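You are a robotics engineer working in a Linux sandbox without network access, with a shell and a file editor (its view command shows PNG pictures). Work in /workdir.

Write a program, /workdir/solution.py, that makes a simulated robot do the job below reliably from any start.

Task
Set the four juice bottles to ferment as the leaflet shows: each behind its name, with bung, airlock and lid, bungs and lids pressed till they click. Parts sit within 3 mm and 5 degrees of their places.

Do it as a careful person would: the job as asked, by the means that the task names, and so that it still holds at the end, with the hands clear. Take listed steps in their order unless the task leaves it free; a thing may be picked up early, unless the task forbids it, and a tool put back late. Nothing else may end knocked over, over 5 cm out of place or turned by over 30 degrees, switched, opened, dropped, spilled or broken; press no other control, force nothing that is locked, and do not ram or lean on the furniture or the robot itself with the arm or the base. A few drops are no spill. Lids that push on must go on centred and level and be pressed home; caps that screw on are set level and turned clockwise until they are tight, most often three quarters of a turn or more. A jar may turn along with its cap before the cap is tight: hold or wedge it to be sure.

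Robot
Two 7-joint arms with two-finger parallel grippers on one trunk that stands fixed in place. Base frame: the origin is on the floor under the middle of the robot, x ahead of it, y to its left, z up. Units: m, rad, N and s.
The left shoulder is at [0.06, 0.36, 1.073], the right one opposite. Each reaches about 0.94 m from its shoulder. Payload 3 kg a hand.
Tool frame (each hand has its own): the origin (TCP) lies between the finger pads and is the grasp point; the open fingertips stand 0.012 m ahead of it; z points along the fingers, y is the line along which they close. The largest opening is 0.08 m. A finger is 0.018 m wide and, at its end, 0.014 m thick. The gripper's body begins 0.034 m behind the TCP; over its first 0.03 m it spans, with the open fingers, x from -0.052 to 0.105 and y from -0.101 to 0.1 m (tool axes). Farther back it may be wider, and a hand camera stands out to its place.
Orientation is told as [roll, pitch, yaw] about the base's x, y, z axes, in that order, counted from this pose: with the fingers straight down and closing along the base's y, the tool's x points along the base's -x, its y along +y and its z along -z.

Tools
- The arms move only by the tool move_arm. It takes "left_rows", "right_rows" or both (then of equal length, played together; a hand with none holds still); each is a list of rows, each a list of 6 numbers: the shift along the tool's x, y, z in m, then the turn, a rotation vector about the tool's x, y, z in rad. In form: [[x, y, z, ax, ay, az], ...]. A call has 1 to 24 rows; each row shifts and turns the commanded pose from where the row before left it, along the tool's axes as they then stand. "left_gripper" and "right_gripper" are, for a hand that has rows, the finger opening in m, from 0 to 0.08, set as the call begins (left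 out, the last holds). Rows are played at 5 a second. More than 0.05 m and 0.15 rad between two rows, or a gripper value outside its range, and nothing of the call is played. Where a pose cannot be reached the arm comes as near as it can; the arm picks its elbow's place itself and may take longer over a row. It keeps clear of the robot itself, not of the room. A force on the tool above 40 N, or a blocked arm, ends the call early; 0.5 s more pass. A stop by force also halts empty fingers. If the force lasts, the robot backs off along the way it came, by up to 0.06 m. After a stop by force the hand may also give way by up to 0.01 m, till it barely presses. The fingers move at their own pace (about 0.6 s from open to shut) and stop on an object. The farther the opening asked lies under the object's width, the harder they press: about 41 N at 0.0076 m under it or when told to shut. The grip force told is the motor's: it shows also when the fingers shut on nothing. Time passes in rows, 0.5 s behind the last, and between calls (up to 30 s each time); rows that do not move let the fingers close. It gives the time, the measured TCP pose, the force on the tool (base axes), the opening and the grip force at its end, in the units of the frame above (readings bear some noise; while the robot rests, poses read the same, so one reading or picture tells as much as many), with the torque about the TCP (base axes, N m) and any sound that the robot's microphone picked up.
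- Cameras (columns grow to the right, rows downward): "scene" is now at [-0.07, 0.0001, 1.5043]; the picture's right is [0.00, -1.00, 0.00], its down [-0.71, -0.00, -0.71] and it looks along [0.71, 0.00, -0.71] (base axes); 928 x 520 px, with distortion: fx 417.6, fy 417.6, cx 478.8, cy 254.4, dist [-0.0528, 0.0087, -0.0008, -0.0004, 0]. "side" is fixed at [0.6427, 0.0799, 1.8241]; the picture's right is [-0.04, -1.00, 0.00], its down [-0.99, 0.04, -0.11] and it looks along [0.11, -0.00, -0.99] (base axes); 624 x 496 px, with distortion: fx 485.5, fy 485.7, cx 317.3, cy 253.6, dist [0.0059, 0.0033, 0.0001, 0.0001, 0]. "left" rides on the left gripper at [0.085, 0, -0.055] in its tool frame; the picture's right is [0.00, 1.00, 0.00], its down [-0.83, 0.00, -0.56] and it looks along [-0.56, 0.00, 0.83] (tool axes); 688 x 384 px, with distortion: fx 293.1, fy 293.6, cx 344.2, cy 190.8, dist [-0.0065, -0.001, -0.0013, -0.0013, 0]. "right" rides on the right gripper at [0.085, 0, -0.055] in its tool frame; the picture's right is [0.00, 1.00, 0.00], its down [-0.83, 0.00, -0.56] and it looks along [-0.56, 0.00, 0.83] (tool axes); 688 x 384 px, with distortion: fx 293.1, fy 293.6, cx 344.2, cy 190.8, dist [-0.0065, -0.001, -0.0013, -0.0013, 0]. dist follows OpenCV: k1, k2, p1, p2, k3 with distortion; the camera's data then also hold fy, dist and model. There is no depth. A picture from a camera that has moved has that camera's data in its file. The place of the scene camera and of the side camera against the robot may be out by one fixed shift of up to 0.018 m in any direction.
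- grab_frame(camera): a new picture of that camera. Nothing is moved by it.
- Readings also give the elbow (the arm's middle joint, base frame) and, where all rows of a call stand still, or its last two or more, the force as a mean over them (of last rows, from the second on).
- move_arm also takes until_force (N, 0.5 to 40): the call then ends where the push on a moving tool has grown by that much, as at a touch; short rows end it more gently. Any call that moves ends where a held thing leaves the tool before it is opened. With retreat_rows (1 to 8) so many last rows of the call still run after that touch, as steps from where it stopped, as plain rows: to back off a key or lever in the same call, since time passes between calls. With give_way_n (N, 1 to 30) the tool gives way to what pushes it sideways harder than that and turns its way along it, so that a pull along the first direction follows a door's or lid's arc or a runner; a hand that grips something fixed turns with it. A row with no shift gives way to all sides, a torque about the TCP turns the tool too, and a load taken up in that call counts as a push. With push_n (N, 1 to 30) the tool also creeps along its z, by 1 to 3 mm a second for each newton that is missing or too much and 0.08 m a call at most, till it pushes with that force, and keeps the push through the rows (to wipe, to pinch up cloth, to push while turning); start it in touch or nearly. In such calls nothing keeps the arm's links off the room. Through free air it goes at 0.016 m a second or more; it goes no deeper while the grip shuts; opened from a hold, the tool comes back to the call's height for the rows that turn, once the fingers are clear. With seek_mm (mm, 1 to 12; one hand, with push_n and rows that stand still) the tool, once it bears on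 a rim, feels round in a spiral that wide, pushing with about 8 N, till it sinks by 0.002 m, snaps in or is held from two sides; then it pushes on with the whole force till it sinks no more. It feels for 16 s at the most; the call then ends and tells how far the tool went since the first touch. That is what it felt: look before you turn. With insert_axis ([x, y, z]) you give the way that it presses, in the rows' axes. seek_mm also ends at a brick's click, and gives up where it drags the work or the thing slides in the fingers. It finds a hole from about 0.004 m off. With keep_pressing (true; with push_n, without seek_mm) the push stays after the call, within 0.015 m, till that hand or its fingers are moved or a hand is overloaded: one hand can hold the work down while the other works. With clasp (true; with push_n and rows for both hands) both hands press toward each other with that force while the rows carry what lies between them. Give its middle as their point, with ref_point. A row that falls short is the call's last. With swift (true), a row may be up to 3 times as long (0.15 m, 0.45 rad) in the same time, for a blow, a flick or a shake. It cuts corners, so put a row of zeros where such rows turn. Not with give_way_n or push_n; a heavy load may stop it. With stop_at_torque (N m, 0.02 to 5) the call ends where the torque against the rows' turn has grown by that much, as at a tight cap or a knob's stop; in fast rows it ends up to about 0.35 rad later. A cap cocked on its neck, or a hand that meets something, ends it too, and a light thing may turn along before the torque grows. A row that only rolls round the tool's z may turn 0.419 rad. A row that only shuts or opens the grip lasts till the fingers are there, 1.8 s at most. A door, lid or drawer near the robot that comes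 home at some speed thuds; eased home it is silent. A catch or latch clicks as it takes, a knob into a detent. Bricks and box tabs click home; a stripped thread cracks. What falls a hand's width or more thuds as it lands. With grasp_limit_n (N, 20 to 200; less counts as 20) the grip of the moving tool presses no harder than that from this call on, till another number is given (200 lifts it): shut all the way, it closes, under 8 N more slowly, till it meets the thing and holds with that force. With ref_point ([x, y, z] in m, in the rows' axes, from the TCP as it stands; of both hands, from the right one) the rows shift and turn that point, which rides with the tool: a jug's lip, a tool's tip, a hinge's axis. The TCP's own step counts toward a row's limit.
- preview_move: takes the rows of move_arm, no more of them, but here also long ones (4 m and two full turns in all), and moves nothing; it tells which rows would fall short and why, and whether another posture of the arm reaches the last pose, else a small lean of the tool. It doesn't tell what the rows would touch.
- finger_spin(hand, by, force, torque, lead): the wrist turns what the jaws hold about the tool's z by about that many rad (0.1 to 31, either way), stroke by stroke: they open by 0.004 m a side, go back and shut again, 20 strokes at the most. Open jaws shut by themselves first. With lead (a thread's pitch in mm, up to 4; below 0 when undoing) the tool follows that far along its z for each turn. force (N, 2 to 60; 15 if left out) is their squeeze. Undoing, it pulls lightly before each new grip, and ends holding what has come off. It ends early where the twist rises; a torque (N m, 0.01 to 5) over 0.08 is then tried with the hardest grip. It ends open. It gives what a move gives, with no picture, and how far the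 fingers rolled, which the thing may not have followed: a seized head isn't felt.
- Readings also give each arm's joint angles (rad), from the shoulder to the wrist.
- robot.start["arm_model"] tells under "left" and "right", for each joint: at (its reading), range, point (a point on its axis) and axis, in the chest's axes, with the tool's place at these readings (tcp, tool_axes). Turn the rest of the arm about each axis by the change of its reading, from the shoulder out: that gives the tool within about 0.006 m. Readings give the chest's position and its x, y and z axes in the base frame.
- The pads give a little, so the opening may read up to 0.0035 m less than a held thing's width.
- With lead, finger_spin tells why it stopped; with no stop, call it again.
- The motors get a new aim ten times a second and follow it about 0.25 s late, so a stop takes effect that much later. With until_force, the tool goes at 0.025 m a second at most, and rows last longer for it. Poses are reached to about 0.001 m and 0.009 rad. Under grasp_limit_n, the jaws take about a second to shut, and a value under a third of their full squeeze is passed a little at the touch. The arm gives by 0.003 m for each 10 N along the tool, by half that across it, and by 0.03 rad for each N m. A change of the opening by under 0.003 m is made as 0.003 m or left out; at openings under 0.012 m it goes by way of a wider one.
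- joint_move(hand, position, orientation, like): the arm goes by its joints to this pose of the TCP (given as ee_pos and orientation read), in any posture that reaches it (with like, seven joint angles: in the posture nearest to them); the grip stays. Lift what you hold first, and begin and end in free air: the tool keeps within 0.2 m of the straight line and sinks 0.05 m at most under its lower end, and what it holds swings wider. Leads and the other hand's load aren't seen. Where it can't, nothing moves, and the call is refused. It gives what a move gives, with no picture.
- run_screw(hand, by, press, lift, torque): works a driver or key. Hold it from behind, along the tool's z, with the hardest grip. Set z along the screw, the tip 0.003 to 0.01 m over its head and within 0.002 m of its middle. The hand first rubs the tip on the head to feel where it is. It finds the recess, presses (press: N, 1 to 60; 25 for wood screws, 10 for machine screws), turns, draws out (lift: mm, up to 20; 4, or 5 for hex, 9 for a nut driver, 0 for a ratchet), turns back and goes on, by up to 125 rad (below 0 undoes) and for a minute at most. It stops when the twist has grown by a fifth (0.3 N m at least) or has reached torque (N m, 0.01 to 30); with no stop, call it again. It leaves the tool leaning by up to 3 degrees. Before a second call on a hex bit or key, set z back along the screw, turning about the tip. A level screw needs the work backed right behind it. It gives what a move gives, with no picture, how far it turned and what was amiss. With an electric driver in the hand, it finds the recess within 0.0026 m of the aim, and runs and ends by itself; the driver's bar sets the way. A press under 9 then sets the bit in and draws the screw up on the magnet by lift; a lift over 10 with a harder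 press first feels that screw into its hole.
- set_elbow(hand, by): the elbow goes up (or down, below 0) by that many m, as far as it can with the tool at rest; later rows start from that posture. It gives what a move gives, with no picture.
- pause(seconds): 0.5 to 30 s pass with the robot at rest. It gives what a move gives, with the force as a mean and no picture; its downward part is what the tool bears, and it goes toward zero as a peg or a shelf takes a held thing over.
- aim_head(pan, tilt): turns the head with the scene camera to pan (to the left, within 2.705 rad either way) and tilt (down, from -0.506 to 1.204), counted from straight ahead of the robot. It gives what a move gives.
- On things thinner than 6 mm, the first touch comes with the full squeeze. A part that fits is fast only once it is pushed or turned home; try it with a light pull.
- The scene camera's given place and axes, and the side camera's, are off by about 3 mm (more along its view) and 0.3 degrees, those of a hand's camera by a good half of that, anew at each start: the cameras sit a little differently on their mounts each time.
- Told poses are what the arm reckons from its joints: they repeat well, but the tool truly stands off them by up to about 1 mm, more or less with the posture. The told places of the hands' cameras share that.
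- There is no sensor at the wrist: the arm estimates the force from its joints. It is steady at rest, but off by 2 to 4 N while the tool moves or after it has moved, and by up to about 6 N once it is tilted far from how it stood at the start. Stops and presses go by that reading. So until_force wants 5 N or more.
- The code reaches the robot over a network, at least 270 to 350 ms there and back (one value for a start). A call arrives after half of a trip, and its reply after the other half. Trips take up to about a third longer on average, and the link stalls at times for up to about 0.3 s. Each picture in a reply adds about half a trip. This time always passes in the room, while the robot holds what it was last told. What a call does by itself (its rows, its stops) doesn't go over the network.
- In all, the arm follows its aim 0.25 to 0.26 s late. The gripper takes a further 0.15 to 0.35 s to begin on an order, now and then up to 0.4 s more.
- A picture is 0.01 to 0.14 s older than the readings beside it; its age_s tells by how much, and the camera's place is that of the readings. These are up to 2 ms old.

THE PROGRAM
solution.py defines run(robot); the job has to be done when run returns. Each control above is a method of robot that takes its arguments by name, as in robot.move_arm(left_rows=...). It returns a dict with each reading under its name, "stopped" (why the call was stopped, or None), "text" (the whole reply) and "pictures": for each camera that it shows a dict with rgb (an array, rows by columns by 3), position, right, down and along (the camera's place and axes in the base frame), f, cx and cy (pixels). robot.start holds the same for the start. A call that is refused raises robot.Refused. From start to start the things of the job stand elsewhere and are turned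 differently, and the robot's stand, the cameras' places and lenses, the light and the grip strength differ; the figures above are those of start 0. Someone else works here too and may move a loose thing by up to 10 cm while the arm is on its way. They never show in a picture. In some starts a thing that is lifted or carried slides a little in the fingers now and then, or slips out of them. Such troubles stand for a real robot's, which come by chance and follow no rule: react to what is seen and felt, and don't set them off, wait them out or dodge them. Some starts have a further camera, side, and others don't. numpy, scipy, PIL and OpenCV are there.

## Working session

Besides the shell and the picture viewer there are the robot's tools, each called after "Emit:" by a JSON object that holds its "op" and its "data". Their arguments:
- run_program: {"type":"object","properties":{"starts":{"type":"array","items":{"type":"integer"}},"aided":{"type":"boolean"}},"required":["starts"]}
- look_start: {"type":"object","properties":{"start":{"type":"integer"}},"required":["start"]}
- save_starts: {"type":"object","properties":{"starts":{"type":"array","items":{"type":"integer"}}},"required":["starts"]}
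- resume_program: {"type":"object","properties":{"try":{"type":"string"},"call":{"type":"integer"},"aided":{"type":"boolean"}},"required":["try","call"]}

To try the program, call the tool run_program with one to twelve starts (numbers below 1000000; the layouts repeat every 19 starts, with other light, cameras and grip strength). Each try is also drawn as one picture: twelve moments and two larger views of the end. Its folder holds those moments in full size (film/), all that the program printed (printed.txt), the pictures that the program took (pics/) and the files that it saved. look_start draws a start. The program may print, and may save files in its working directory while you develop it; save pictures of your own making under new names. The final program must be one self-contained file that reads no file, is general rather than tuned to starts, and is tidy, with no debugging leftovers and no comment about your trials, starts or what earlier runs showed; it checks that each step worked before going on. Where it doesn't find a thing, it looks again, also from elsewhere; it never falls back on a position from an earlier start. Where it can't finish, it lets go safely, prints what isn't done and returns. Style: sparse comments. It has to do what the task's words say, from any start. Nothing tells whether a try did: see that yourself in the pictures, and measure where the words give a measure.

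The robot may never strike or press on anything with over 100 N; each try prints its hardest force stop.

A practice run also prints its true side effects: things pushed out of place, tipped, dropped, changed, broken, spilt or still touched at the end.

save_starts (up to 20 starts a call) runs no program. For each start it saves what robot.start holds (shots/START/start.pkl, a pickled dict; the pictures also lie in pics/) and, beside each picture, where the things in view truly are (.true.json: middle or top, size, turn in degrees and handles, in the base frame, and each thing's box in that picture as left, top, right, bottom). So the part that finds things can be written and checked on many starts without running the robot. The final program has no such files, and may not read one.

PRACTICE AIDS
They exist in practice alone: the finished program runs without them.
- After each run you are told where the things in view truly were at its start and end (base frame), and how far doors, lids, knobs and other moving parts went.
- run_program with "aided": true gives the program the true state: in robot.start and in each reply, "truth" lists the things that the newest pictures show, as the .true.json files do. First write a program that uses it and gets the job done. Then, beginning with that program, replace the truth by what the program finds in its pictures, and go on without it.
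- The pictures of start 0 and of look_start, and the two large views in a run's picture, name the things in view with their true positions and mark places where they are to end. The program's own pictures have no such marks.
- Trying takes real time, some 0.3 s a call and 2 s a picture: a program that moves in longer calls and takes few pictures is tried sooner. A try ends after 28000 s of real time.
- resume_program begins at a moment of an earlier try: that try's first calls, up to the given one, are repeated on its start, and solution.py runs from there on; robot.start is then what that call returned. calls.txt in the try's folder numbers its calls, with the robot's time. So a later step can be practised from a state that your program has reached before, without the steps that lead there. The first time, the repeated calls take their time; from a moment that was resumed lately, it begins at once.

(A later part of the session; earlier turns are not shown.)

```bash
cd /workdir; cat src/c_plan.py
```

```text
# ---------------------------------------------------------------- planning

MAX_SPAN = 0.704
HEADINGS = np.radians(np.arange(-180, 180, 10.0))


def box_points(xs, ys, zs, step=0.011):
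    ticks = [np.linspace(a, b, int(np.ceil((b - a) / step)) + 1) for a, b in (xs, ys, zs)]
    points = np.stack(np.meshgrid(*ticks, indexing='ij'), -1)
    shell = np.ones(points.shape[:3], bool)
    shell[1:-1, 1:-1, :-1] = False
    return points[shell]


@lru_cache(maxsize=64)
def hand_points(opening):
    fingers = [(x, side * (opening / 2 + share * np.interp(-z, (-.012, .034), (.014, .026))), z)
               for x in (-.009, 0, .009) for side in (-1, 1) for share in (0, .5, 1)
               for z in np.linspace(.012, -.034, 7)]
    camera = box_points((.03, .105), (-.022, .022), (-.08, -.04))
    camera[:, 2] = np.minimum(camera[:, 2], .046 - camera[:, 0])
    turn = np.linspace(0, 2 * np.pi, 20, endpoint=False)
    flange = [(.052 * np.cos(a), .052 * np.sin(a), z) for a in turn for z in (-.1, -.13, -.16, -.2)]
    return np.vstack([fingers, camera, flange,
                      box_points((-.021, .021), (-.103, .103), (-.05, -.034)),
                      box_points((-.032, .032), (-.103, .103), (-.09, -.065), 0.016),
                      box_points((-.052, -.02), (-.02, .02), (-.09, -.043))])


def shoulder(hand):
    return np.array([0.06, 0.36 * SIDES[hand], 1.073])


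def posture(hand, p, axes):
    """Wrist place, its distance from the shoulder, wrist bend, forearm roll and hand roll, elbow up."""
    upper, fore, origin, z = 0.3266, 0.3928, shoulder(hand), axes[..., 2]
    back = unit(origin - p)
    for _ in range(5):
        back = unit(back - dot(back, z)[..., None] * z)
        wrist = p - 0.207 * z + 0.088 * back
        span = np.linalg.norm(wrist - origin, axis=-1)
        out = unit((wrist - origin) * (1, 1, 0))
        cosine = np.clip((span ** 2 + fore ** 2 - upper ** 2) / (2 * span * fore), -1, 1)
        pitch = (np.arcsin((wrist - origin)[..., 2] / span) - np.arccos(cosine) - 0.211)[..., None]
        forearm = np.cos(pitch) * out + np.sin(pitch) * UP
        offset, back = back, -forearm
    bend = np.arccos(np.clip(dot(forearm, z), -1, 1))
    twist = np.arctan2(dot(z, np.cross(UP, out)), dot(z, np.sin(pitch) * out - np.cos(pitch) * UP))
    roll = SIDES[hand] * np.arctan2(dot(np.cross(axes[..., 0], offset), z), dot(offset, axes[..., 0]))
    return wrist, span, bend, twist, (roll + 1.25 * np.pi) % (2 * np.pi) - 1.25 * np.pi


def strain(hand, p, axes):
    """How awkward a pose is for the arm; infinite where it is out of reach."""
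    _, span, bend, twist, roll = posture(hand, p, axes)
    cost = (np.maximum(span - 0.67, 0) / 0.025) ** 2 + (np.maximum(0.7 - bend, 0) / 0.25) ** 2
    cost += 0.1 * roll ** 2 + 0.3 * twist ** 2
    fine = (span < MAX_SPAN) & (bend > 0.3) & (np.abs(twist) < 2.3) & (np.abs(roll + np.pi / 4) < 2.72)
    return np.where(fine, cost, np.inf)


def unwound(hand, p, heading):
    """The value of a heading that lies within the wrist's turning range."""
    reach = p - shoulder(hand)
    middle = np.arctan2(reach[1], reach[0]) - SIDES[hand] * np.pi / 4
    return middle + (heading - middle + np.pi) % (2 * np.pi) - np.pi


class Relief:
    """Height map of everything on the table."""

    def __init__(self, world, without=()):
        self.top = np.full(MAP_SHAPE, TABLE, np.float32) if world.clutter is None else world.clutter.copy()
        self.grown = {}
        if world.stand:
            cv2.fillConvexPoly(self.top, cells(world.stand.corners()[:4])[:, ::-1].astype(np.int32), STAND_TOP)
        for thing in world.things:
            if thing not in without:
                self.add(thing)

    def add(self, thing):
        low, high = cells(thing.middle - 0.1), cells(thing.middle + 0.1)
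        x, y = (np.mgrid[low[0]:high[0], low[1]:high[1]].T * CELL + CORNER).T
        patch = self.top[low[0]:high[0], low[1]:high[1]]
        for h in np.linspace(0, thing.kind.height, 20):
            c, r = thing.at(h), thing.kind.radius(h)
            inside = np.hypot(x - c[0], y - c[1]) < r
            patch[inside] = np.maximum(patch[inside], c[2] + r * np.hypot(*thing.axis[:2]))

    def height(self, points, margin):
        if margin not in self.grown:
            self.grown[margin] = cv2.dilate(self.top, disc(round(margin / CELL)))
        index = cells(points)
        return self.grown[margin][index[..., 0], index[..., 1]]

    def gap(self, hand, p, axes, body, margin):
        """Free height under the hand and its load, with everything widened by margin."""
        points = p[..., None, :] + body @ np.swapaxes(axes, -1, -2)
        wrist = posture(hand, p, axes)[0]
        under_wrist = wrist[..., 2] - 0.075 - self.height(wrist, 0.05)
        return np.minimum((points[..., 2] - self.height(points, margin)).min(-1), under_wrist)

    def crowding(self, hand, p, axes, body):
        cost = np.where(self.gap(hand, p, axes, body, 0.002) < 0.001, np.inf, 0)
        for margin, weight in ((0.004, 6), (0.008, 2), (0.014, 0.5)) if np.isfinite(cost).any() else ():
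            cost += weight * (self.gap(hand, p, axes, body, margin) < 0.001)
        return cost

    def hidden(self, pose, target):
        share = np.linspace(0.08, 1, 24)[:, None]
        ray = target + share * (pose.p + pose.axes @ CAMERA - target)[..., None, :]
        return (ray[..., 2] < self.height(ray, 0.008)).any(-1)


def stack_relief(world, slot, thing=None):
    """The relief without this thing and without what stands in this slot."""
    return Relief(world, [t for t in world.things if t is thing or (slot is not None and t.slot == slot)])


def opening_for(kind):
    return kind.width + (0.022 if kind is BOTTLE else 0.014)


def lowest(tilt):
    """Height of the TCP over the table when the hand touches it."""
    return -(hand_points(0.03) @ tool_axes(0, tilt)[2]).min()


def viewpoint(relief, hand, pose, body, target, rise, angle):
    """A pose above this one, moved where there is room so that the target lies at this angle from the fingers."""
    ahead, above = level_dir(pose.heading), pose.moved(rise * UP)
    eye = above.p + pose.axes @ CAMERA
    shift = dot(target - eye, ahead) - (eye - target)[..., 2] * np.tan(min(angle + pose.tilt, 1.2))
    shift = np.clip(shift, -0.035, 0.035)[..., None] * ahead
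    free = relief.gap(hand, above.p + shift, pose.axes, body, 0.008) > 0.005
    return above.moved(shift * (free & np.isfinite(strain(hand, above.p + shift, pose.axes)))[..., None])


def grasp_view(relief, hand, thing, grasp, opening, rise=0.075):
    return viewpoint(relief, hand, grasp, hand_points(opening), thing.at(0.6 * thing.kind.height), rise, 0.55)


def seat_view(relief, hand, hold, goal, seat):
    kind = hold.thing.kind
    depth, body = kind.mouth - kind.seat, np.vstack([hand_points(kind.width), hold.points()])
    if kind is BOTTLE:
        return goal.moved((depth + 0.025) * UP)
    return viewpoint(relief, hand, goal, body, seat + depth * UP, depth + 0.04, 0.35)


def stand_view(world, hand, hold, hover, view):
    """A pose beside this one from which the held bottle hides little of the stand."""
    relief, body = Relief(world), np.vstack([hand_points(BOTTLE.width), hold.points()])

    def worth(pose):
        trial = copy(view).put(pose.p, pose.axes, hold)
        shown = trial.sees(world.stand.outline(trial.eye)[0], world.things).mean()
        free = relief.gap(hand, pose.p, pose.axes, body, 0.016) > 0.012 and np.isfinite(strain(hand, pose.p, pose.axes))
        return min(shown, 0.45) - 0.5 * np.linalg.norm(pose.p - hover.p) + free
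    return max((hover.moved(shift) for shift in grid(XY, 0.09, 0.03)), key=worth)


@dataclass
class Grip:
    """One grasp, or with arrays a family of them."""
    pose: Pose
    width: float
    opening: float
    cost: float = 0.0


def with_openings(pose, width, opening, cost=0.0):
    return [Grip(pose, width, opening, cost), Grip(pose, width, width + 0.008, cost + 3)]


def standing_grips(thing, tilt):
    """Grasps round a part that stands on one of its ends."""
    kind = thing.kind
    height = min((kind.grip if thing.upright else 0.002) + tip_drop(tilt), 0.058 if kind is AIRLOCK else 1)
    corner = 0.0
    if thing.inverted:
        height, corner = max(height, lowest(tilt) + 0.0015), 0.005 * (abs(tilt) > 0.55) * np.sign(tilt)
    foot = thing.base if thing.upright else thing.at(kind.height)
    pose = Pose(foot + height * UP - corner * level_dir(HEADINGS), HEADINGS, tilt)
    return with_openings(pose, kind.width, opening_for(kind))


def righting_grips(thing, upright_tilt):
    """Grasps of a lying part that leave it upright at this tilt of the hand."""
    kind, tilt = thing.kind, upright_tilt - np.pi / 2 + np.arcsin(thing.axis[2])
    places = (.058, .064, .069) if kind is AIRLOCK else (kind.grip + tip_drop(upright_tilt),)
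    along, depth = np.array([(a, d) for a in places for d in (.011, .008, .005)]).T
    p = thing.at(along[:, None]) + (tip_drop(tilt) - depth)[:, None] * unit(UP - thing.axis[2] * thing.axis)
    cost = (300 if kind is AIRLOCK else 900) * (.011 - depth) + 150 * (along - along.min())
    return with_openings(Pose(p, np.full(len(p), thing.heading), tilt), kind.width, opening_for(kind), cost)


def lying_grips(thing, tilt):
    """Grasps that lift a lying part as it is: across it, askew or end to end."""
    kind, grips = thing.kind, []
    places = {AIRLOCK: (.05, .04, .06, .032, .068), BUNG: (.019,), LID: (.0065,)}[kind]
    along, depth, side = np.array([(a, d, s) for a in places for d in (.010, .005) for s in (0, np.pi)]).T
    p = thing.at(along[:, None]) + (tip_drop(tilt) - depth)[:, None] * UP
    for skew in np.radians([0, 15, -15, 30, -30]):
        opening = round((kind.width + 0.018 * abs(np.sin(skew))) / np.cos(skew) + 0.012, 3)
        cost = 100 * np.abs(along - places[0]) + 200 * (.010 - depth) + 10 * skew ** 2
        grips.append(Grip(Pose(p, thing.heading + side + skew, tilt), kind.width, opening, cost))
    low, depth = (0.022, -0.0065) if kind is AIRLOCK else (0, 0.006)
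    p = thing.at((low + kind.height) / 2) + (tip_drop(tilt) - depth) * UP
    pose = Pose(np.array([p, p]), thing.heading + np.array([1, -1]) * np.pi / 2, tilt)
    return grips + [Grip(pose, kind.height - low, kind.height - low + 0.014, 4.0)]


def best_grip(relief, hand, thing, families):
    best = None
    for family in families:
        pose = family.pose
        cost = family.cost + strain(hand, pose.p, pose.axes) + sum(3 * (np.cos(pose.heading - h) > 0.9) for h in thing.tried)
        if cost.min() < cost_of(best):
            cost += relief.crowding(hand, pose.p, pose.axes, hand_points(family.opening))
        if cost.min() < cost_of(best):
            view = grasp_view(relief, hand, thing, pose, family.opening)
            cost += 0.3 * strain(hand, view.p, view.axes) + 3 * relief.hidden(view, thing.middle)
            i = np.argmin(cost)
            if cost[i] < cost_of(best):
                best = replace(family, pose=Pose(pose.p[i], pose.heading[i], pose.tilt), cost=cost[i])
    return best


def best_goal(relief, hand, hold, seat):
    """The cheapest pose that puts the held part on its seat, and its cost."""
    kind, goal = hold.thing.kind, hold.pose(seat, HEADINGS)
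    cost = strain(hand, goal.p, goal.axes)
    if np.isfinite(cost).any():
        view = seat_view(relief, hand, hold, goal, seat)
        cost += relief.crowding(hand, goal.p, goal.axes, hand_points(opening_for(kind)))
        cost += 0.3 * strain(hand, view.p, view.axes) + 1.5 * relief.hidden(view, seat + (kind.mouth - kind.seat) * UP)
    i = np.argmin(cost)
    return cost[i], Pose(goal.p[i], HEADINGS[i], hold.tilt)


def cost_of(choice):
    return choice.cost if choice else np.inf


def open_spots(world, relief):
    """Places on the bare table with room around them, and how cramped each is."""
    room = cv2.distanceTransform(np.uint8((world.bare > 0) & (relief.top < TABLE + 0.001)), cv2.DIST_L2, 5) * CELL
    index = np.argwhere(room[::18, ::18] > 0.035) * 18
    spots = np.column_stack([index * CELL + CORNER, np.full(len(index), TABLE)])
    return spots, 60 * np.maximum(0.07 - room[tuple(index.T)], 0) + 2 * (relief.height(spots, 0.1) > STAND_TOP)


@dataclass
class Job:
    cost: float
    hand: str
    thing: Thing
    grip: Grip
    goal: Pose
    slot: int = None     # None: the part is set down on the table
    final: bool = True


class Planner:
    """Chooses the next part to carry, the hand, the grasp and the slot."""

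    def __init__(self, world, kind):
        self.world, self.kind = world, kind
        self.grips, self.goals, self.reliefs = {}, {}, {}
        self.free = [s for s in range(4) if not world.stacked(s, kind)
                     and (kind is BOTTLE or getattr(world.under(s, kind), 'home', False))]

    def relief(self, slot, thing):
        if (slot, thing) not in self.reliefs:
            self.reliefs[slot, thing] = stack_relief(self.world, slot, thing)
        return self.reliefs[slot, thing]

    def fits(self, thing, slot):
        return self.kind is not BOTTLE or thing.juice == self.world.stand.names[slot]

    def grip(self, hand, thing, tilt, source):
        if (hand, thing, tilt) not in self.grips:
            families = (standing_grips if thing.upright else righting_grips)(thing, np.radians(tilt))
            self.grips[hand, thing, tilt] = best_grip(self.relief(thing.slot, source), hand, thing, families)
        return self.grips[hand, thing, tilt]

    def goal(self, hand, hold, slot, source):
        source = source if source.slot is not None else None
        key = hand, slot, source, round(hold.tilt, 2), tuple(hold.base.round(3))
        if key not in self.goals:
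            self.goals[key] = best_goal(self.relief(slot, source), hand, hold, self.world.seat(slot, self.kind))
        return self.goals[key]

    def direct(self, thing, slot, source=None):
        """The best single carry to a slot. The thing may be imagined; source is then the real part."""
        best, source = None, source or thing
        tilts = (0, -10, 10, -20, 20, -30, 30) if thing.upright else (45, 40, 50, 35, 55, 60, 65) if thing.lying else ()
        for hand in SIDES:
            for tilt in tilts:
                cost = len(thing.tried) + (0.002 * tilt ** 2 + 0.02 * max(tilt, 0) if thing.upright else 0)
                grip = self.grip(hand, thing, tilt, source) if cost < cost_of(best) else None
                if cost + cost_of(grip) < cost_of(best):
                    goal_cost, goal = self.goal(hand, hold_at(thing, grip.pose.p, grip.pose.axes), slot, source)
                    if cost + grip.cost + goal_cost < cost_of(best):
                        best = Job(cost + grip.cost + goal_cost, hand, thing, grip, goal, slot)
        return best

    def relay(self, thing, slot, via):
        """First leg of a carry that no single arm can make: the part rests in another slot between."""
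        first = self.direct(thing, via)
        second = first and self.direct(Thing(self.kind, self.world.seat(via, self.kind), slot=via), slot, thing)
        return second and replace(first, cost=first.cost + second.cost + 8, final=False)

    def set_downs(self, thing, turn, tilts):
        """Ways to move a part to an open spot while the hand's tilt changes by turn, cheapest first."""
        relief, jobs = self.relief(None, thing), []
        spots, cramp = open_spots(self.world, relief)
        spot, heading = (a.ravel() for a in np.meshgrid(range(len(spots)), HEADINGS[::3]))
        for hand in SIDES if len(spots) else ():
            families = [(lying_grips if thing.lying else standing_grips)(thing, tilt) for tilt in np.radians(tilts)]
            grips = [best_grip(relief, hand, thing, family) for family in families]
            grip = min(grips, key=lambda grip: cost_of(grip) + (0 if turn or not grip else 5 * grip.pose.tilt ** 2))
            if grip:
                hold, tilt = hold_at(thing, grip.pose.p, grip.pose.axes), grip.pose.tilt + turn
                rest, axes = hold.placed(np.zeros(3), tool_axes(0, tilt)), tool_axes(heading, tilt)
                p = spots[spot] - axes @ (rest.middle @ tool_axes(0, tilt)) + (rest.middle[2] - rest.bottom) * UP
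                cost = grip.cost + cramp[spot] + strain(hand, p, axes) + 5 * np.linalg.norm(p - grip.pose.p, axis=1)
                for i in np.argsort(cost)[:min(250, np.isfinite(cost).sum())]:
                    total = cost[i] + relief.crowding(hand, p[i], axes[i], hand_points(grip.opening))
                    jobs.append(Job(total, hand, thing, grip, Pose(p[i], heading[i], tilt)))
        return sorted((job for job in jobs if np.isfinite(job.cost)), key=cost_of)

    def rehandle(self, thing):
        """First leg for a part that cannot be carried home as it lies: it is set down in a better pose."""
        shifts = (0, 15, -15, 30, -30)
        jobs = self.set_downs(thing, 0, shifts) if not thing.inverted else sorted(
            self.set_downs(thing, np.pi / 2, (-55, -57)) + self.set_downs(thing, -np.pi / 2, (32, 34)), key=cost_of)
        best = None
        for job in jobs[:120]:
            if job.cost + 9 < cost_of(best):
                rest = hold_at(thing, job.grip.pose.p, job.grip.pose.axes).placed(job.goal.p, job.goal.axes)
                rest.tried = ()
                onward = min((cost_of(self.direct(rest, s, thing)) for s in self.free if self.fits(thing, s)), default=np.inf)
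                cost = job.cost + 6 + (min(onward, 30) if thing.inverted else onward)
                best = replace(job, cost=cost) if cost < cost_of(best) else best
        if thing.inverted and cost_of(best) > 45:
            roomy = (job for job in self.set_downs(thing, 0, shifts) if np.linalg.norm(job.goal.p - job.grip.pose.p) > 0.04)
            best = next(roomy, best)
        return best

    def next_job(self):
        parts = [t for t in self.world.things if t.kind is self.kind and not t.home and len(t.tried) < 6]
        seated = [t for t in parts if t.slot is not None and self.fits(t, t.slot)]
        redo = [job for job in (self.direct(t, t.slot) for t in seated) if job]
        choices = [job for job in redo if not job.thing.passing]
        for thing in parts if self.free and not choices else ():
            if not thing.upright and thing.slot is None:
                job = min((self.direct(thing, slot) for slot in self.free), key=cost_of)
                job = job if cost_of(job) < 12 else min(job, self.rehandle(thing), key=cost_of)
                choices += [job] if job else []
        if choices:
            return min(choices, key=cost_of)
        for slot in self.free:
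            fitting = [t for t in parts if self.fits(t, slot) and t.upright]
            jobs = [job for job in (self.direct(t, slot) for t in fitting) if job]
            if min(map(cost_of, jobs), default=np.inf) > 10:
                relays = (self.relay(t, slot, via) for t in fitting if t.slot is None for via in self.free if via != slot)
                jobs += [job for job in relays if job]
            if jobs:
                choices.append(min(jobs, key=lambda job: job.cost - 20 * (job.thing.slot is not None)))
        urgent = [job for job in choices if job.thing.slot is not None] or [job for job in choices if not job.final]
        if choices or redo:
            return max(urgent or choices or redo, key=cost_of)
        movable = [t for t in parts if t.upright and t.slot is None and t.kind is not AIRLOCK]
        return min((self.rehandle(t) for t in movable), key=cost_of, default=None)


def lookout(eyes, target):
    """The hand and pose that put a camera at one of these places with the target well in view."""
    heading, tilt, index = (a.ravel() for a in np.meshgrid(HEADINGS, np.radians([0, -10, -20, -30]), range(len(eyes))))
    axes, eye = tool_axes(heading, tilt), np.asarray(eyes)[index]
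    p, way = eye - axes @ CAMERA, np.einsum('ni,nij->nj', unit(target - eye), axes)
    askew = (np.arctan2(-way[:, 0], way[:, 2]) - 0.5) ** 2 + 0.5 * way[:, 1] ** 2
    costs = {hand: strain(hand, p, axes) + 25 * askew + 0.3 * index for hand in SIDES}
    hand = min(costs, key=lambda hand: costs[hand].min())
    i = costs[hand].argmin()
    return (hand, Pose(p[i], heading[i], tilt[i])) if np.isfinite(costs[hand][i]) else None


def route(relief, hand, start, goal, body):
    """Waypoints from start to goal: straight up, across as low as is safe, straight down."""
    turn = unwound(hand, start.p, start.heading), unwound(hand, goal.p, goal.heading)
    steps = max(np.linalg.norm(goal.p - start.p) / 0.012, abs(turn[1] - turn[0]) / 0.07, abs(goal.tilt - start.tilt) / 0.07)
    share = np.linspace(0, 1, int(steps) + 3)
    heading, tilt = turn[0] + share * (turn[1] - turn[0]), start.tilt + share * (goal.tilt - start.tilt)
    axes = tool_axes(heading, tilt)
    p = start.p + share[:, None] * (goal.p - start.p)
    for _ in range(6):
        floor = p[:, 2] - relief.gap(hand, p, axes, body, 0.016) + 0.016
        floor[[0, -1]] = np.maximum(floor[[0, -1]], (start.p[2], goal.p[2]))
        p[:, 2] = upper_hull(floor)
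        excess = np.maximum(posture(hand, p, axes)[1] - MAX_SPAN, 0)
        if excess[1:-1].max() < 0.001:
            break
        p[1:-1] += unit((shoulder(hand) - p) * (1, 1, 0))[1:-1] * (1.2 * excess[1:-1, None])
    return [Pose(*values) for values in zip(p, heading, tilt)]


def upper_hull(values):
    kept = []
    for i, v in enumerate(values):
        while len(kept) > 1 and (values[kept[-1]] - values[kept[-2]]) * (i - kept[-2]) <= (v - values[kept[-2]]) * (kept[-1] - kept[-2]):
            kept.pop()
        kept.append(i)
    return np.interp(np.arange(len(values)), kept, values[kept])
```

```bash
cd /workdir; cat src/d_arm.py src/e_task.py
```

```text
# ---------------------------------------------------------------- arms

class Arm:
    """One arm with its camera and its load. It keeps track of the commanded pose, since rows are steps from it."""

    def __init__(self, robot, hand):
        self.robot, self.hand = robot, hand
        self.camera = self.hold = None
        self.clicked = False
        self.read(robot.start)
        self.resync()

    def read(self, reply):
        hand = self.hand
        self.p = np.array(reply[hand + '_ee_pos'])
        self.axes = Rotation.from_euler('xyz', reply[hand + '_orientation']).as_matrix() * (-1, 1, -1)
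        self.force = np.array(reply.get(hand + '_mean force') or reply[hand + '_ft_force'])
        self.width = reply[hand + '_grip_width']
        self.stopped = reply.get('stopped')
        self.short = 'out of reach' in reply.get('text', '')
        self.clicked |= any(sound in str(reply.get('heard')) for sound in ('snap', 'click'))

    def resync(self):
        self.aim_p, self.aim_axes = self.p, self.axes

    @property
    def pose(self):
        x, y, z = self.aim_axes.T
        ahead = np.cross(y, UP)
        return Pose(self.aim_p, np.arctan2(ahead[1], ahead[0]), np.arctan2(-x[2], -z[2]))

    def look(self):
        picture = self.robot.grab_frame(camera=self.hand)['pictures'][self.hand]
        self.camera = self.camera or Camera(picture, self)
        if not self.camera.calibrated and not self.hold:
            self.camera.calibrate(View(picture, self.camera, self))
        return View(picture, self.camera, self, self.hold)

    def steps_to(self, pose, step):
        turn = Rotation.from_matrix(self.aim_axes.T @ pose.axes).as_rotvec()
        return max(np.linalg.norm(pose.p - self.aim_p) / step, np.linalg.norm(turn) / 0.14), turn

    def rows(self, pose, step=0.045):
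        count, turn = self.steps_to(pose, step)
        count = max(1, int(np.ceil(count - 1e-6)))
        rows, shift = [], (pose.p - self.aim_p) / count
        for _ in range(count):
            rows.append([*map(float, shift @ self.aim_axes), *map(float, turn / count)])
            self.aim_axes = self.aim_axes @ Rotation.from_rotvec(turn / count).as_matrix()
        self.aim_p, self.aim_axes = pose.p, pose.axes
        return rows

    def play(self, rows, opening=None, **options):
        if opening is not None:
            options[self.hand + '_gripper'] = float(opening)
        for i in range(0, len(rows), 24):
            try:
                self.read(self.robot.move_arm(**{self.hand + '_rows': rows[i:i + 24]}, **options))
            except self.robot.Refused as refusal:
                self.stopped = str(refusal)
            if self.hold and (self.width < 0.007 or 'left the tool' in (self.stopped or '')):
                self.hold, self.stopped = None, 'the part slipped out'
            if self.stopped or self.short:
                break
        if self.short or (self.stopped and 'as much as was asked' not in self.stopped):
            self.resync()
            raise Trouble(self.stopped or 'a pose was out of reach')

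    def move(self, pose, step=0.045, opening=None):
        self.play(self.rows(pose, step) + still(2), opening)

    def follow(self, path, goal, opening=None):
        rows = self.rows(path[0])
        rows += still(1) if np.abs(rows).max() > 0.004 else []
        for pose, after in zip(path[1:], path[2:] + [None]):
            if after is None or self.steps_to(after, 0.045)[0] > 1:
                rows += self.rows(pose)
        if path[-1].p[2] > goal.p[2] + 0.001:
            rows += still(1)
        self.play(rows + self.rows(goal) + still(2), opening)
        if np.linalg.norm(self.p - goal.p) > 0.003:
            self.resync()
            self.move(goal)

    def descend(self, pose):
        """Goes across at the present height, then straight down."""
        self.play(self.rows(pose.moved((self.aim_p[2] - pose.p[2]) * UP)) + self.rows(pose) + still(2))

    def trim(self, pose):
        """Goes to a pose nearby, allowing for how far the tool stands off its commanded place."""
        self.aim_p = self.aim_p + (self.p - self.aim_p) * (1, 1, 0)
        self.play(self.rows(pose))

    def feel(self, goal, force, slow=0.006):
        """Goes to goal until something is touched, slowly on the last stretch; true at a touch."""
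        start, way = self.aim_p, unit(goal.p - self.aim_p)
        rows = self.rows(goal.moved(-slow * way), 0.005) if dot(goal.p - start, way) > slow else []
        self.play(rows + self.rows(goal, 0.0016), until_force=force)
        if self.stopped:
            self.aim_p = start + dot(self.p - start, way) * way
        return bool(self.stopped)

    def close(self, squeeze):
        self.play(still(8), 0.0, grasp_limit_n=squeeze)

    def open(self, opening):
        self.hold = None
        self.play(still(4), opening)

    def raise_elbow(self):
        self.read(self.robot.set_elbow(hand=self.hand, by=0.3))
        self.resync()


def still(count):
    return [[0.0] * 6] * count


# ---------------------------------------------------------------- the job

NUDGES = 0.0017 * np.array([(0, 0), (1, 0), (-1, 0), (0, 1), (0, -1)])


class Worker:
    def __init__(self, robot):
        self.arms = {hand: Arm(robot, hand) for hand in SIDES}
        self.world = World()
        self.job = None       # the carry under way
        self.origin = None    # the hand's pose and the hold when the part left its place

    def travel(self, arm, goal, opening=None):
        body = hand_points(round(max(arm.width, opening or 0), 3))
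        if arm.hold:
            body = np.vstack([body, arm.hold.points()])
        for last in (False, True):
            try:
                return arm.follow(route(Relief(self.world), arm.hand, arm.pose, goal, body), goal, opening)
            except Trouble:
                if last or arm.stopped:
                    raise
                arm.raise_elbow()

    def park(self, arm):
        spot = Pose(np.array([0.45, 0.52 * SIDES[arm.hand], 1.06]), 0.0, 0.0)
        if np.linalg.norm(arm.p - spot.p) > 0.01:
            self.travel(arm, spot)

    def take_turn(self, hand):
        for other in self.arms.values():
            if other.hand != hand:
                self.park(other)
        return self.arms[hand]

    def look_from(self, hand, pose):
        arm = self.take_turn(hand)
        if arm.p[2] < 1.0:
            self.travel(arm, arm.pose.moved((1.0 - arm.p[2]) * UP))
        self.travel(arm, pose, 0.08)
        return arm.look()

    def survey(self, thorough=False):
        """Looks over the table with both hands, and from more places if something is missing."""
        world, first = self.world, max(SIDES, key=lambda hand: self.arms[hand].p[0])
        views = [self.look_from(hand, Pose(np.array([x, y * SIDES[hand], 1.05]), 0.0, np.radians(tilt)))
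                 for hand in sorted(SIDES, key=lambda hand: hand != first)
                 for x, y, tilt in ((0.62, 0.08, -15), (0.72, 0.22, -25), (0.62, 0.36, -15))]
        if not thorough:
            chart(views, world)
        if thorough or not world.stand or any(world.missing(kind) > 0 for kind in LEVELS):
            targets = [np.array([x, y * side, TABLE]) for x, y in ((0.92, 0.2), (0.75, 0.5), (0.55, 0.15)) for side in (1, -1)]
            if world.stand:
                targets += [world.stand.point(along, across, TABLE) for along in (-0.1, 0.1) for across in (-0.1, 0.1)]
            places = [lookout([target + (-back, 0, 0.38) for back in (0, 0.05, 0.1, 0.15, 0.2, 0.25)], target) for target in targets]
            views += [self.look_from(*place) for place in sorted(filter(None, places), key=lambda place: place[1].p[1])]
            chart(views, world)

    def read_names(self):
        stand = self.world.stand
        facing = -1 if stand.axes[1] @ stand.centre > 0 else 1
        for shift, side in [(shift, side) for shift in (0, 0.07, -0.07) for side in (facing, -facing)]:
            eyes = [stand.point(shift + along, side * away, 1.08) for away in (0.19, 0.16, 0.13, 0.11) for along in (0, 0.06, -0.06)]
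            place = lookout(eyes, stand.point(0, side * STAND_HALF[1], STAND_TOP))
            stand.names = place and read_plates(self.look_from(*place), self.world, side)
            if stand.names:
                return
        raise Trouble('the names on the stand could not be read')

    def sight(self, thing, views, reach):
        """Updates a thing's place from the newest picture, then from all; raises Trouble if it has moved."""
        before = replace(thing)
        if not confirm(thing, views[-1:], self.world, reach):
            if thing.slot is None:
                self.world.things.remove(thing)
                self.world.ghosts.append(thing)
            raise Trouble(f'the {thing.kind.name} is not where it was')
        if np.linalg.norm((thing.middle - before.middle)[:2]) > 0.6 * reach or dot(thing.axis, before.axis) < 0.97:
            raise Trouble(f'the {thing.kind.name} has moved')
        if len(views) > 1:
            confirm(thing, views, self.world, 0.002)

    def sight_stand(self, views):
        stand = self.world.stand
        match = fit([stand], views, self.world.things, grid(XY, 0.004, 0.001), freedoms(XY, 0.001, [UP], 0.005))
        if match.shown > 0.15:
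            if match.edge < 0.3:
                raise Trouble('the stand has moved')
            stand.centre, stand.yaw = match.model.centre, match.model.yaw

    def grasp(self, arm, job):
        world, thing, grip = self.world, job.thing, job.grip
        planned = replace(thing)
        self.travel(arm, grasp_view(stack_relief(world, thing.slot, thing), arm.hand, thing, grip.pose, grip.opening), grip.opening)
        views = [arm.look()]
        self.sight(thing, views, 0.012)
        audit(views[0], world)
        clear = max(thing.corners()[:, 2].max() + 0.008 + tip_drop(grip.pose.tilt) - grip.pose.p[2], 0.01) * UP
        arm.descend(carried_along(grip.pose, planned, thing).moved(clear))
        self.sight(thing, views + [arm.look()], 0.008)
        pose = carried_along(grip.pose, planned, thing)
        arm.trim(pose.moved(clear))
        if arm.feel(pose, 7):
            if arm.p[2] > pose.p[2] + 0.006:
                raise Trouble('the fingers met something')
            arm.move(arm.pose.moved(0.001 * UP))
        arm.close(thing.kind.squeeze)
        slack = 0.011 if thing.kind is BUNG or job.slot is None else 0.004
        if not max(grip.width - slack, 0.007) < arm.width < grip.width + slack:
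            raise Trouble(f'the {thing.kind.name} was missed')
        arm.hold = hold_at(thing, arm.p, arm.axes)
        arm.hold.squash = max(0, 1 - (arm.width + 0.0015) / grip.width) * (thing.kind is BUNG)
        self.origin = Pose(arm.p, pose.heading, pose.tilt), replace(arm.hold)
        world.things.remove(thing)

    def check_hold(self, arm):
        """A picture in which the held part has been measured."""
        view = arm.look()
        inspect(view, arm.hold)
        return view

    def insert(self, arm, job):
        """Brings the held part over its seat, measures both and lowers it in."""
        world, hold, slot, kind = self.world, arm.hold, job.slot, job.thing.kind
        arm.move(arm.pose.moved(0.05 * UP), 0.02)
        view = self.check_hold(arm)
        if np.linalg.norm(hold.base - self.origin[1].base) > (0.012 if kind in (BOTTLE, AIRLOCK) else 0.006):
            raise Trouble(f'the {kind.name} has slid in the fingers')
        audit(view, world)
        for nudges in (NUDGES[:1], NUDGES, 2 * NUDGES):
            relief, seat = stack_relief(world, slot), world.seat(slot, kind)
            cost, goal = best_goal(relief, arm.hand, hold, seat)
            if not np.isfinite(cost):
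                raise Trouble('the place cannot be reached')
            hover = seat_view(relief, arm.hand, hold, goal, seat)
            self.travel(arm, stand_view(world, arm.hand, hold, hover, view) if kind is BOTTLE else hover)
            views = [self.check_hold(arm)]
            self.sight_seat(slot, kind, views)
            audit(views[0], world)
            if abs(hold.tilt - goal.tilt) > 0.1:
                continue
            clear = (kind.mouth - kind.seat + (0.012 if kind is BOTTLE else 0.008)) * UP
            arm.descend(hold.pose(world.seat(slot, kind), goal.heading).moved(clear))
            self.sight_seat(slot, kind, views + [self.check_hold(arm)])
            goal = hold.pose(world.seat(slot, kind), goal.heading)
            if self.lower(arm, goal, clear, nudges, 0.004 if job.final or not kind.clicks else -0.002):
                return
        raise Trouble(f'the {kind.name} did not go in')

    def sight_seat(self, slot, kind, views):
        if kind is BOTTLE:
            self.sight_stand(views)
        else:
            self.sight(self.world.under(slot, kind), views, 0.01)

    def lower(self, arm, goal, clear, nudges, beyond):
        """Lowers the part by feel, trying again a little to each side if it is held up."""
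        arm.clicked = False
        for ahead, across in nudges:
            aim = goal.moved(ahead * level_dir(goal.heading) + across * goal.axes[:, 1])
            arm.trim(aim.moved(clear))
            arm.feel(aim.moved(-beyond * UP), 8, 0.02 if arm.hold.thing.kind is BUNG else 0.012)
            if arm.p[2] - goal.p[2] < 0.005:
                return True
            arm.move(aim.moved(clear), 0.01)
        return False

    def press(self, arm):
        """Pushes down by steps until the click, then takes the push off again."""
        start = arm.pose
        arm.play(still(2), 0.0, grasp_limit_n=45)
        rest = arm.force[2]
        for depth in np.arange(0.010, 0.032, 0.004):
            if arm.clicked or arm.force[2] - rest > 31 or arm.force[2] > 33:
                break
            arm.play(arm.rows(start.moved(-depth * UP), 0.002) + still(2))
        arm.move(start.moved((arm.p[2] - start.p[2]) * UP), 0.004)

    def release(self, arm, opening):
        """Opens the fingers and rises to where the part can be seen."""
        thing, rest = arm.hold.thing, arm.hold.placed(arm.p, arm.axes)
        thing.base, thing.axis = rest.base, rest.axis if rest.lying else UP * np.sign(rest.axis[2])
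        self.world.things.append(thing)
        arm.open(opening)
        view = grasp_view(stack_relief(self.world, thing.slot, thing), arm.hand, thing, arm.pose, opening, 0.06)
        arm.play(arm.rows(arm.pose.moved(0.06 * UP), 0.03) + arm.rows(view) + still(2))

    def finish(self, arm, job):
        """Presses the seated part home if it is one that clicks, lets go and checks how it sits."""
        world, thing, kind = self.world, job.thing, job.thing.kind
        thing.tried = thing.tried if thing.slot == job.slot else ()
        thing.slot, thing.passing, self.origin = job.slot, not job.final, None
        if job.final and kind.clicks:
            thing.presses += 1
            self.press(arm)
        self.release(arm, opening_for(kind))
        views = [arm.look()]
        self.sight(thing, views, 0.01)
        if kind is BOTTLE:
            self.sight_stand(views)
        fast = arm.clicked or thing.presses > 1 if kind.clicks else job.final
        thing.home = fast and (world.sits_well(thing) or (kind.clicks and arm.clicked) or len(thing.tried) > 1)

    def set_down(self, arm, job):
        thing = job.thing
        self.travel(arm, job.goal.moved(0.025 * UP))
        arm.feel(job.goal.moved(-0.002 * UP), 6, 0.012)
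        thing.tried = ()
        self.release(arm, job.grip.opening)
        self.sight(thing, [arm.look()], 0.016)

    def carry(self, job):
        arm, thing = self.take_turn(job.hand), job.thing
        self.job = job
        thing.tried += (job.grip.pose.heading,)
        self.grasp(arm, job)
        arm.clicked = False
        if job.slot is None:
            self.set_down(arm, job)
        else:
            if not (thing.kind.clicks and thing.slot == job.slot and self.world.sits_well(thing)):
                self.insert(arm, job)
            self.finish(arm, job)
        self.job = None

    def let_go(self):
        """Ends a carry that went wrong: a held part goes back to where it was, and the hand rises clear."""
        if self.job:
            arm, opening = self.arms[self.job.hand], self.job.grip.opening
            if arm.hold and self.origin:
                (pose, first), hold, self.origin = self.origin, arm.hold, None
                tilt = pose.tilt + hold.tilt - first.tilt
                goal = Pose(pose.p + pose.axes @ first.base - tool_axes(pose.heading, tilt) @ hold.base, pose.heading, tilt)
                clear = 0.045 * UP
                self.travel(arm, goal.moved(clear))
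                if not self.lower(arm, goal, clear, NUDGES, 0.002):
                    arm.feel(goal, 8)
            if arm.hold:
                arm.feel(arm.pose.moved((TABLE - arm.hold.placed(arm.p, arm.axes).bottom) * UP), 8)
                self.release(arm, opening)
            elif arm.width > 0.007:
                arm.open(max(opening, arm.width))
            self.job = None

    def next_job(self, searches):
        """The next carry of the lowest unfinished level; levels that were searched for in vain are passed over."""
        world = self.world
        if not world.stand:
            return None, BOTTLE
        for kind in LEVELS:
            if not all(world.done(slot, kind) for slot in range(4)):
                if kind is BOTTLE and not world.stand.names:
                    self.read_names()
                job = Planner(world, kind).next_job()
                if job or searches[kind] < 2:
                    return job, kind
        return None, None

    def work(self):
        searches, troubles, stale, fresh = dict.fromkeys(LEVELS, 0), 0, True, False
        for _ in range(90):
            try:
                self.let_go()
                if stale:
                    self.survey()
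                    stale, fresh = False, True
                job, kind = self.next_job(searches)
                if job:
                    fresh = False
                    self.carry(job)
                elif kind and searches[kind] < 2:
                    searches[kind] += 1
                    self.world.ghosts.clear()
                    self.survey(thorough=True)
                elif fresh:
                    return
                else:
                    stale = True
            except Trouble as trouble:
                print('Looking again:', trouble)
                stale, troubles = True, troubles + 1
                if troubles > 25:
                    return

    def stop(self):
        for step in [self.let_go] * 2 + [lambda arm=arm: self.park(arm) for arm in self.arms.values()]:
            try:
                step()
            except Trouble as trouble:
                print('While clearing the hands:', trouble)
        names = getattr(self.world.stand, 'names', None) or ('first', 'second', 'third', 'fourth')
        left = [f'{names[slot]} {kind.name}' for kind in LEVELS for slot in range(4) if not self.world.done(slot, kind)]
        print('Not done: ' + ', '.join(left) if left else 'All four bottles are set to ferment.')


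def carried_along(pose, before, after):
    """The pose moved as a thing has moved."""
    turn = after.heading - before.heading
    return Pose(after.middle + Rotation.from_rotvec(turn * UP).apply(pose.p - before.middle), pose.heading + turn, pose.tilt)


def run(robot):
    worker = Worker(robot)
    try:
        worker.work()
    finally:
        worker.stop()
```

```bash
cd /workdir; cat src/z_log.py; cat dev/core.py; cat dev/data.py dev/lg.py dev/ed.py
```

```text
import pickle, time, traceback, sys
np.set_printoptions(precision=1, suppress=True, linewidth=200)
LOG, NOTES, STATE = [], [], {'n': 0, 'clock': 0, 'truth': None, 'worker': None}


def note(*a):
    NOTES.append(' '.join(['[%d %.0fs]' % (STATE['n'], STATE['clock'])] + [str(x) for x in a]))


class Spy:
    def __init__(s, robot):
        s._r = robot; s.start = robot.start; s.Refused = robot.Refused

    def __getattr__(s, name):
        f = getattr(s._r, name)

        def call(**k):
            STATE['n'] += 1
            r = f(**k)
            STATE['clock'] = r.get('clock', STATE['clock'])
            if name == 'grab_frame':
                STATE['truth'] = r.get('truth')
            if r.get('stopped') and 'as much as' not in r['stopped'] or 'out of reach' in r['text']:
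                note('!!', name, r['stopped'], 'short' * ('out of reach' in r['text']), [(r[h + '_ee_pos'], r[h + '_joint angles']) for h in SIDES if h + '_rows' in k])
            if r.get('heard'):
                note('heard', r['heard'])
            LOG.append(dict(n=STATE['n'], call=name, args={a: (len(b) if 'rows' in a else b) for a, b in k.items()},
                            reply={a: b for a, b in r.items() if a not in ('pictures', 'text')}))
            return r
        return call


def plain(t):
    return dict(kind=t.kind.name, base=t.base.copy(), axis=t.axis.copy(), juice=t.juice, slot=t.slot, home=t.home)


def off_truth(t):
    if not STATE['truth']:
        return ''
    name = 'stand' if isinstance(t, Stand) else t.kind.name
    c = [u for u in STATE['truth'] if u['name'].endswith(name)]
    u = min(c, key=lambda u: np.linalg.norm(u['centre'] - t.middle), default=None)
    if u is None or np.linalg.norm(u['centre'] - t.middle) > .03:
        return 'err ?'
    return 'err %s tilt %s' % (1000 * (t.middle - u['centre']), u.get('tilt'))


def wrap(owner, name):
    def deco(new):
        old = owner[name] if isinstance(owner, dict) else getattr(owner, name)
        f = lambda *a, **k: new(old, *a, **k)
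        owner.__setitem__(name, f) if isinstance(owner, dict) else setattr(owner, name, f)
    return deco


@wrap(Arm, 'look')
def _(old, arm):
    view = old(arm)
    w, h = STATE['worker'].world, arm.hold
    LOG[-1].update(tag=sys._getframe(2).f_code.co_name, hand=arm.hand, p=arm.p, axes=arm.axes, width=arm.width, cal=arm.camera.calibrated,
                   things=[plain(t) for t in w.things], stand=w.stand and (w.stand.centre.copy(), w.stand.yaw, w.stand.names),
                   hold=h and (plain(h.thing), h.base.copy(), h.axis.copy(), h.squash))
    return view


@wrap(globals(), 'refit')
def _(old, *a):
    STATE['match'] = old(*a)
    return STATE['match']


@wrap(globals(), 'confirm')
def _(old, thing, views, world, reach):
    before = thing.middle
    ok = old(thing, views, world, reach)
    m = STATE['match']
    if len(views) < 3 or not ok:
        note('  see' if ok else '  GONE', thing.kind.name, thing.slot, len(views), 'e%.2f f%.2f s%.1f' % (m.edge, m.fill, m.shown), 'moved', 1000 * (thing.middle - before),
             'dz %.1f' % (1000 * (m.model.middle - thing.middle)[2]), 'tilt %.0f' % np.degrees(np.arccos(min(1, thing.axis[2]))), off_truth(thing))
    return ok


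@wrap(globals(), 'inspect')
def _(old, view, hold):
    base, tilt = hold.base, hold.tilt
    old(view, hold)
    m = search(view.load[0], [copy(view).put(view.p, view.axes, None)], [])
    d = 1000 * (hold.base - base)
    note('  SLID' if np.linalg.norm(d) > 2.5 else '  hold', hold.thing.kind.name, 'e%.2f' % m.edge, d, 'pitch %.1f' % np.degrees(hold.tilt - tilt), 'w', view.width, off_truth(view.load[0]))


@wrap(globals(), 'chart')
def _(old, views, world):
    t0 = time.time()
    old(views, world)
    note('CHART', len(views), '%.0fs' % (time.time() - t0), 'stand', world.stand and (1000 * world.stand.centre, round(np.degrees(world.stand.yaw), 1)), 'missing', [world.missing(k) for k in LEVELS],
         'stacked', sum(t.slot is not None for t in world.things), [(t.kind.name, 1000 * t.middle, 10 * t.axis) for t in world.things if not t.upright])
    LOG[-1].setdefault('charts', []).append(dict(things=[plain(t) for t in world.things], clutter=np.uint8(np.clip((world.clutter - TABLE) * 500, 0, 255))[::2, ::2], bare=np.uint8(world.bare)[::2, ::2]))


@wrap(Worker, 'sight_stand')
def _(old, s, views):
    st = s.world.stand
    c = st.centre
    m = search(st, views, s.world.things)
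    try:
        old(s, views)
    finally:
        note('  stand e%.2f s%.2f' % (m.edge, m.shown), 1000 * (st.centre - c), off_truth(st))


@wrap(Worker, 'read_names')
def _(old, s):
    old(s)
    note('NAMES', s.world.stand.names, [(t.juice, 1000 * t.base[:2]) for t in s.world.things if t.kind is BOTTLE])


@wrap(Worker, 'carry')
def _(old, s, j):
    note('JOB', j.thing.kind.name, j.hand, j.slot, j.final, 'cost %.1f' % j.cost, 1000 * j.grip.pose.p, 'tilt %.0f %.0f' % (np.degrees(j.grip.pose.tilt), np.degrees(j.goal.tilt)),
         'head %.0f %.0f' % (np.degrees(j.grip.pose.heading), np.degrees(j.goal.heading)), 'open', j.grip.opening)
    try:
        old(s, j)
    except Trouble as t:
        note('TROUBLE', t)
        raise
    if j.slot is not None and j.final and not j.thing.home:
        note('NOT HOME', 1000 * (j.thing.base - s.world.seat(j.slot, j.thing.kind)))


@wrap(Worker, 'lower')
def _(old, s, arm, goal, *a):
    n = STATE['n']
    ok = old(s, arm, goal, *a)
    note('  lower' if ok and STATE['n'] - n < 4 else '  BLOCKED', ok, STATE['n'] - n, 'left %.1f' % (1000 * (arm.p[2] - goal.p[2])), 'F', arm.force)
    return ok


@wrap(Worker, 'press')
def _(old, s, arm):
    n = len(LOG)
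    old(s, arm)
    note('  press' if arm.clicked else '  SILENT', [round((e['reply'].get(arm.hand + '_mean force') or e['reply'][arm.hand + '_ft_force'])[2]) for e in LOG[n:]])


def run(robot):
    t0 = time.time()
    try:
        worker = STATE['worker'] = Worker(Spy(robot))
        try:
            worker.work()
        finally:
            worker.stop()
    except Exception:
        print(traceback.format_exc())
    note('end, real %.0f s' % (time.time() - t0))
    pickle.dump(LOG, open('log.pkl', 'wb'))
    open('notes.txt', 'w').write('\n'.join(NOTES) + '\n')
    print(NOTES[-1])
import sys,time; sys.path.insert(0,'/workdir/dev')
for f_ in ('a_base','b_vision','b2_chart','c_plan'): exec(compile(open(f'/workdir/src/{f_}.py').read(),f_,'exec'))
from data import load,picture,montage,lab
import json,glob,pickle,types
np.set_printoptions(precision=2,suppress=True,linewidth=220)
RUNS=['008_start13','009_start31','009_start45','009_start57','009_start87']
def kind_of(n): return BOTTLE if 'bottle' in n else LID if 'lid' in n else BUNG if 'bung' in n else AIRLOCK
KIND={k.name:k for k in LEVELS+(SOCKET,)}
def from_truth(truth):
    out=[];stand=None
    for t in truth:
        if 'stand' in t['name']: stand=Stand(np.array(t['centre'][:2]),np.radians(t['yaw'])); continue
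        k=kind_of(t['name']); c=np.array(t['centre']); a=UP.copy() if t['tilt']<45 else level_dir(np.radians(t['yaw']+90))
        th=Thing(k,c-a*k.height/2,a,t['name'].split()[0] if k is BOTTLE else None); th.tilt=t['tilt']; out.append(th)
    return out,stand
def arm_of(e): return types.SimpleNamespace(p=e['p'],axes=e['axes'],width=e['width'],hand=e['hand'])
def unplain(d): return Thing(KIND[d['kind']],d['base'].copy(),d['axis'].copy(),d['juice'],d['slot'],d['home'])
class Run:
    def __init__(s,run):
        s.name=run; s.L,G=load(run); s.G=[e for e in G if e.get('hand')]; s.cams={}
        for e in s.G:
            if e['hand'] not in s.cams:
                c=s.cams[e['hand']]=Camera(picture(e),arm_of(e)); c.calibrate(s.view(e)); assert c.calibrated
    def view(s,e,hold=None):
        v=View(picture(e),s.cams[e['hand']],arm_of(e),hold); v.e=e; return v
def draw(v,models,solids=(),Z=1,im=None,col=(0,0,255)):
    if im is None:
        p=picture(v.e); K=np.array([[p['f'],0,p['cx']-.5],[0,p['fy'],p['cy']-.5],[0,0,1]])
        im=cv2.resize(cv2.undistort(p['rgb'][...,::-1].copy(),K,np.array(p['dist'],float)),None,fx=Z,fy=Z,interpolation=cv2.INTER_CUBIC)
    for m in models:
        for _,P,n,l,_ in sightings(m,[v],[s for s in solids if s is not m]):
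            for q in (v.project(P)+.5)*Z-.5: cv2.circle(im,(int(round(q[0])),int(round(q[1]))),1 if Z>1.2 else 0,col,-1)
    return im
import pickle,glob,os,json,cv2,numpy as np
def load(run):
    d=glob.glob(f'/workdir/runs/{run}*')[0]; L=pickle.load(open(d+'/log.pkl','rb'))
    F=sorted((f for f in glob.glob(d+'/pics/*.png') if not os.path.basename(f).startswith('000')),key=lambda f:int(os.path.basename(f).split('_')[0]))
    G=[e for e in L if e['call']=='grab_frame']
    assert len(F)==len(G),(len(F),len(G))
    for e,f in zip(G,F):
        assert f.endswith(e['args']['camera']+'.png'); e['file']=f; e['run']=os.path.basename(d)
    return L,G
def picture(e):
    j=json.load(open(e['file'][:-4]+'.json')); j['rgb']=cv2.imread(e['file'])[...,::-1].copy(); return j
def montage(ims,out,cols=2,sc=1):
    ims=[cv2.resize(i,None,fx=sc,fy=sc,interpolation=cv2.INTER_CUBIC if sc>1 else cv2.INTER_AREA) if sc!=1 else i for i in ims]
    ims=[i if i.shape==ims[0].shape else cv2.resize(i,ims[0].shape[1::-1]) for i in ims]
    while len(ims)%cols: ims.append(ims[0]*0)
    cv2.imwrite(out,np.vstack([np.hstack(ims[i:i+cols]) for i in range(0,len(ims),cols)]))
def lab(im,t,y=16):
    im=np.ascontiguousarray(im); cv2.putText(im,t,(4,y),0,.5,(0,0,0),3); cv2.putText(im,t,(4,y),0,.5,(0,255,255),1); return im
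if __name__=='__main__':
    import sys
    out,cols,sc=sys.argv[1],int(sys.argv[2]),float(sys.argv[3]); ims=[]
    for a in sys.argv[4:]:
        run,ns=a.split(':'); G=load(run)[1]
        for n in ns.split(','):
            for e in G:
                if (str(e['n'])==n) or e.get('tag')==n or ('-' in n and int(n.split('-')[0])<=e['n']<=int(n.split('-')[1])):
                    ims.append(lab(cv2.imread(e['file']),'%s %d %s'%(e['run'],e['n'],e.get('tag'))))
    montage(ims,out,cols,sc)
import pickle,sys,numpy as np,glob
np.set_printoptions(precision=4,suppress=True,linewidth=220)
d=glob.glob(f'/workdir/runs/{sys.argv[1]}*')[0]; L=pickle.load(open(d+'/log.pkl','rb')); a,b=map(int,sys.argv[2:4])
for e in L:
    if a<=e['n']<=b:
        r=e['reply']; A=e['args']
        if e['call']=='grab_frame':
            s=''
            if 'thing' in e and 'truth' in r:
                k=e['thing']['kind']; c=[t for t in r['truth'] if (k in t['name'].split()[-1])]
                if c: t=min(c,key=lambda t:np.linalg.norm(t['centre']-e['p'])); s=(t['centre'],t['tilt'],t['yaw'])
            print(e['n'],'   pic',e.get('tag'),s); continue
        h='left' if 'left_rows' in A or A.get('hand')=='left' else 'right'
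        print(e['n'],r['clock'],A,r[h+'_ee_pos'],'F',r.get(h+'_mean force') or r[h+'_ft_force'],'w',r[h+'_grip_width'],r[h+'_finger_force'],r.get('heard') or '',(r['stopped'] or '')[:70])
def sub(path, a, b, n=1):
    path='/workdir/src/'+path+'.py'; s=open(path).read(); assert s.count(a)>=1, (path,a); assert n!=1 or s.count(a)==1,('ambiguous',a); open(path,'w').write(s.replace(a,b,n))
def fn(path, start, end, new):
    path='/workdir/src/'+path+'.py'; s=open(path).read(); i=s.index(start); j=s.index(end,i+1); open(path,'w').write(s[:i]+new+s[j:])
```

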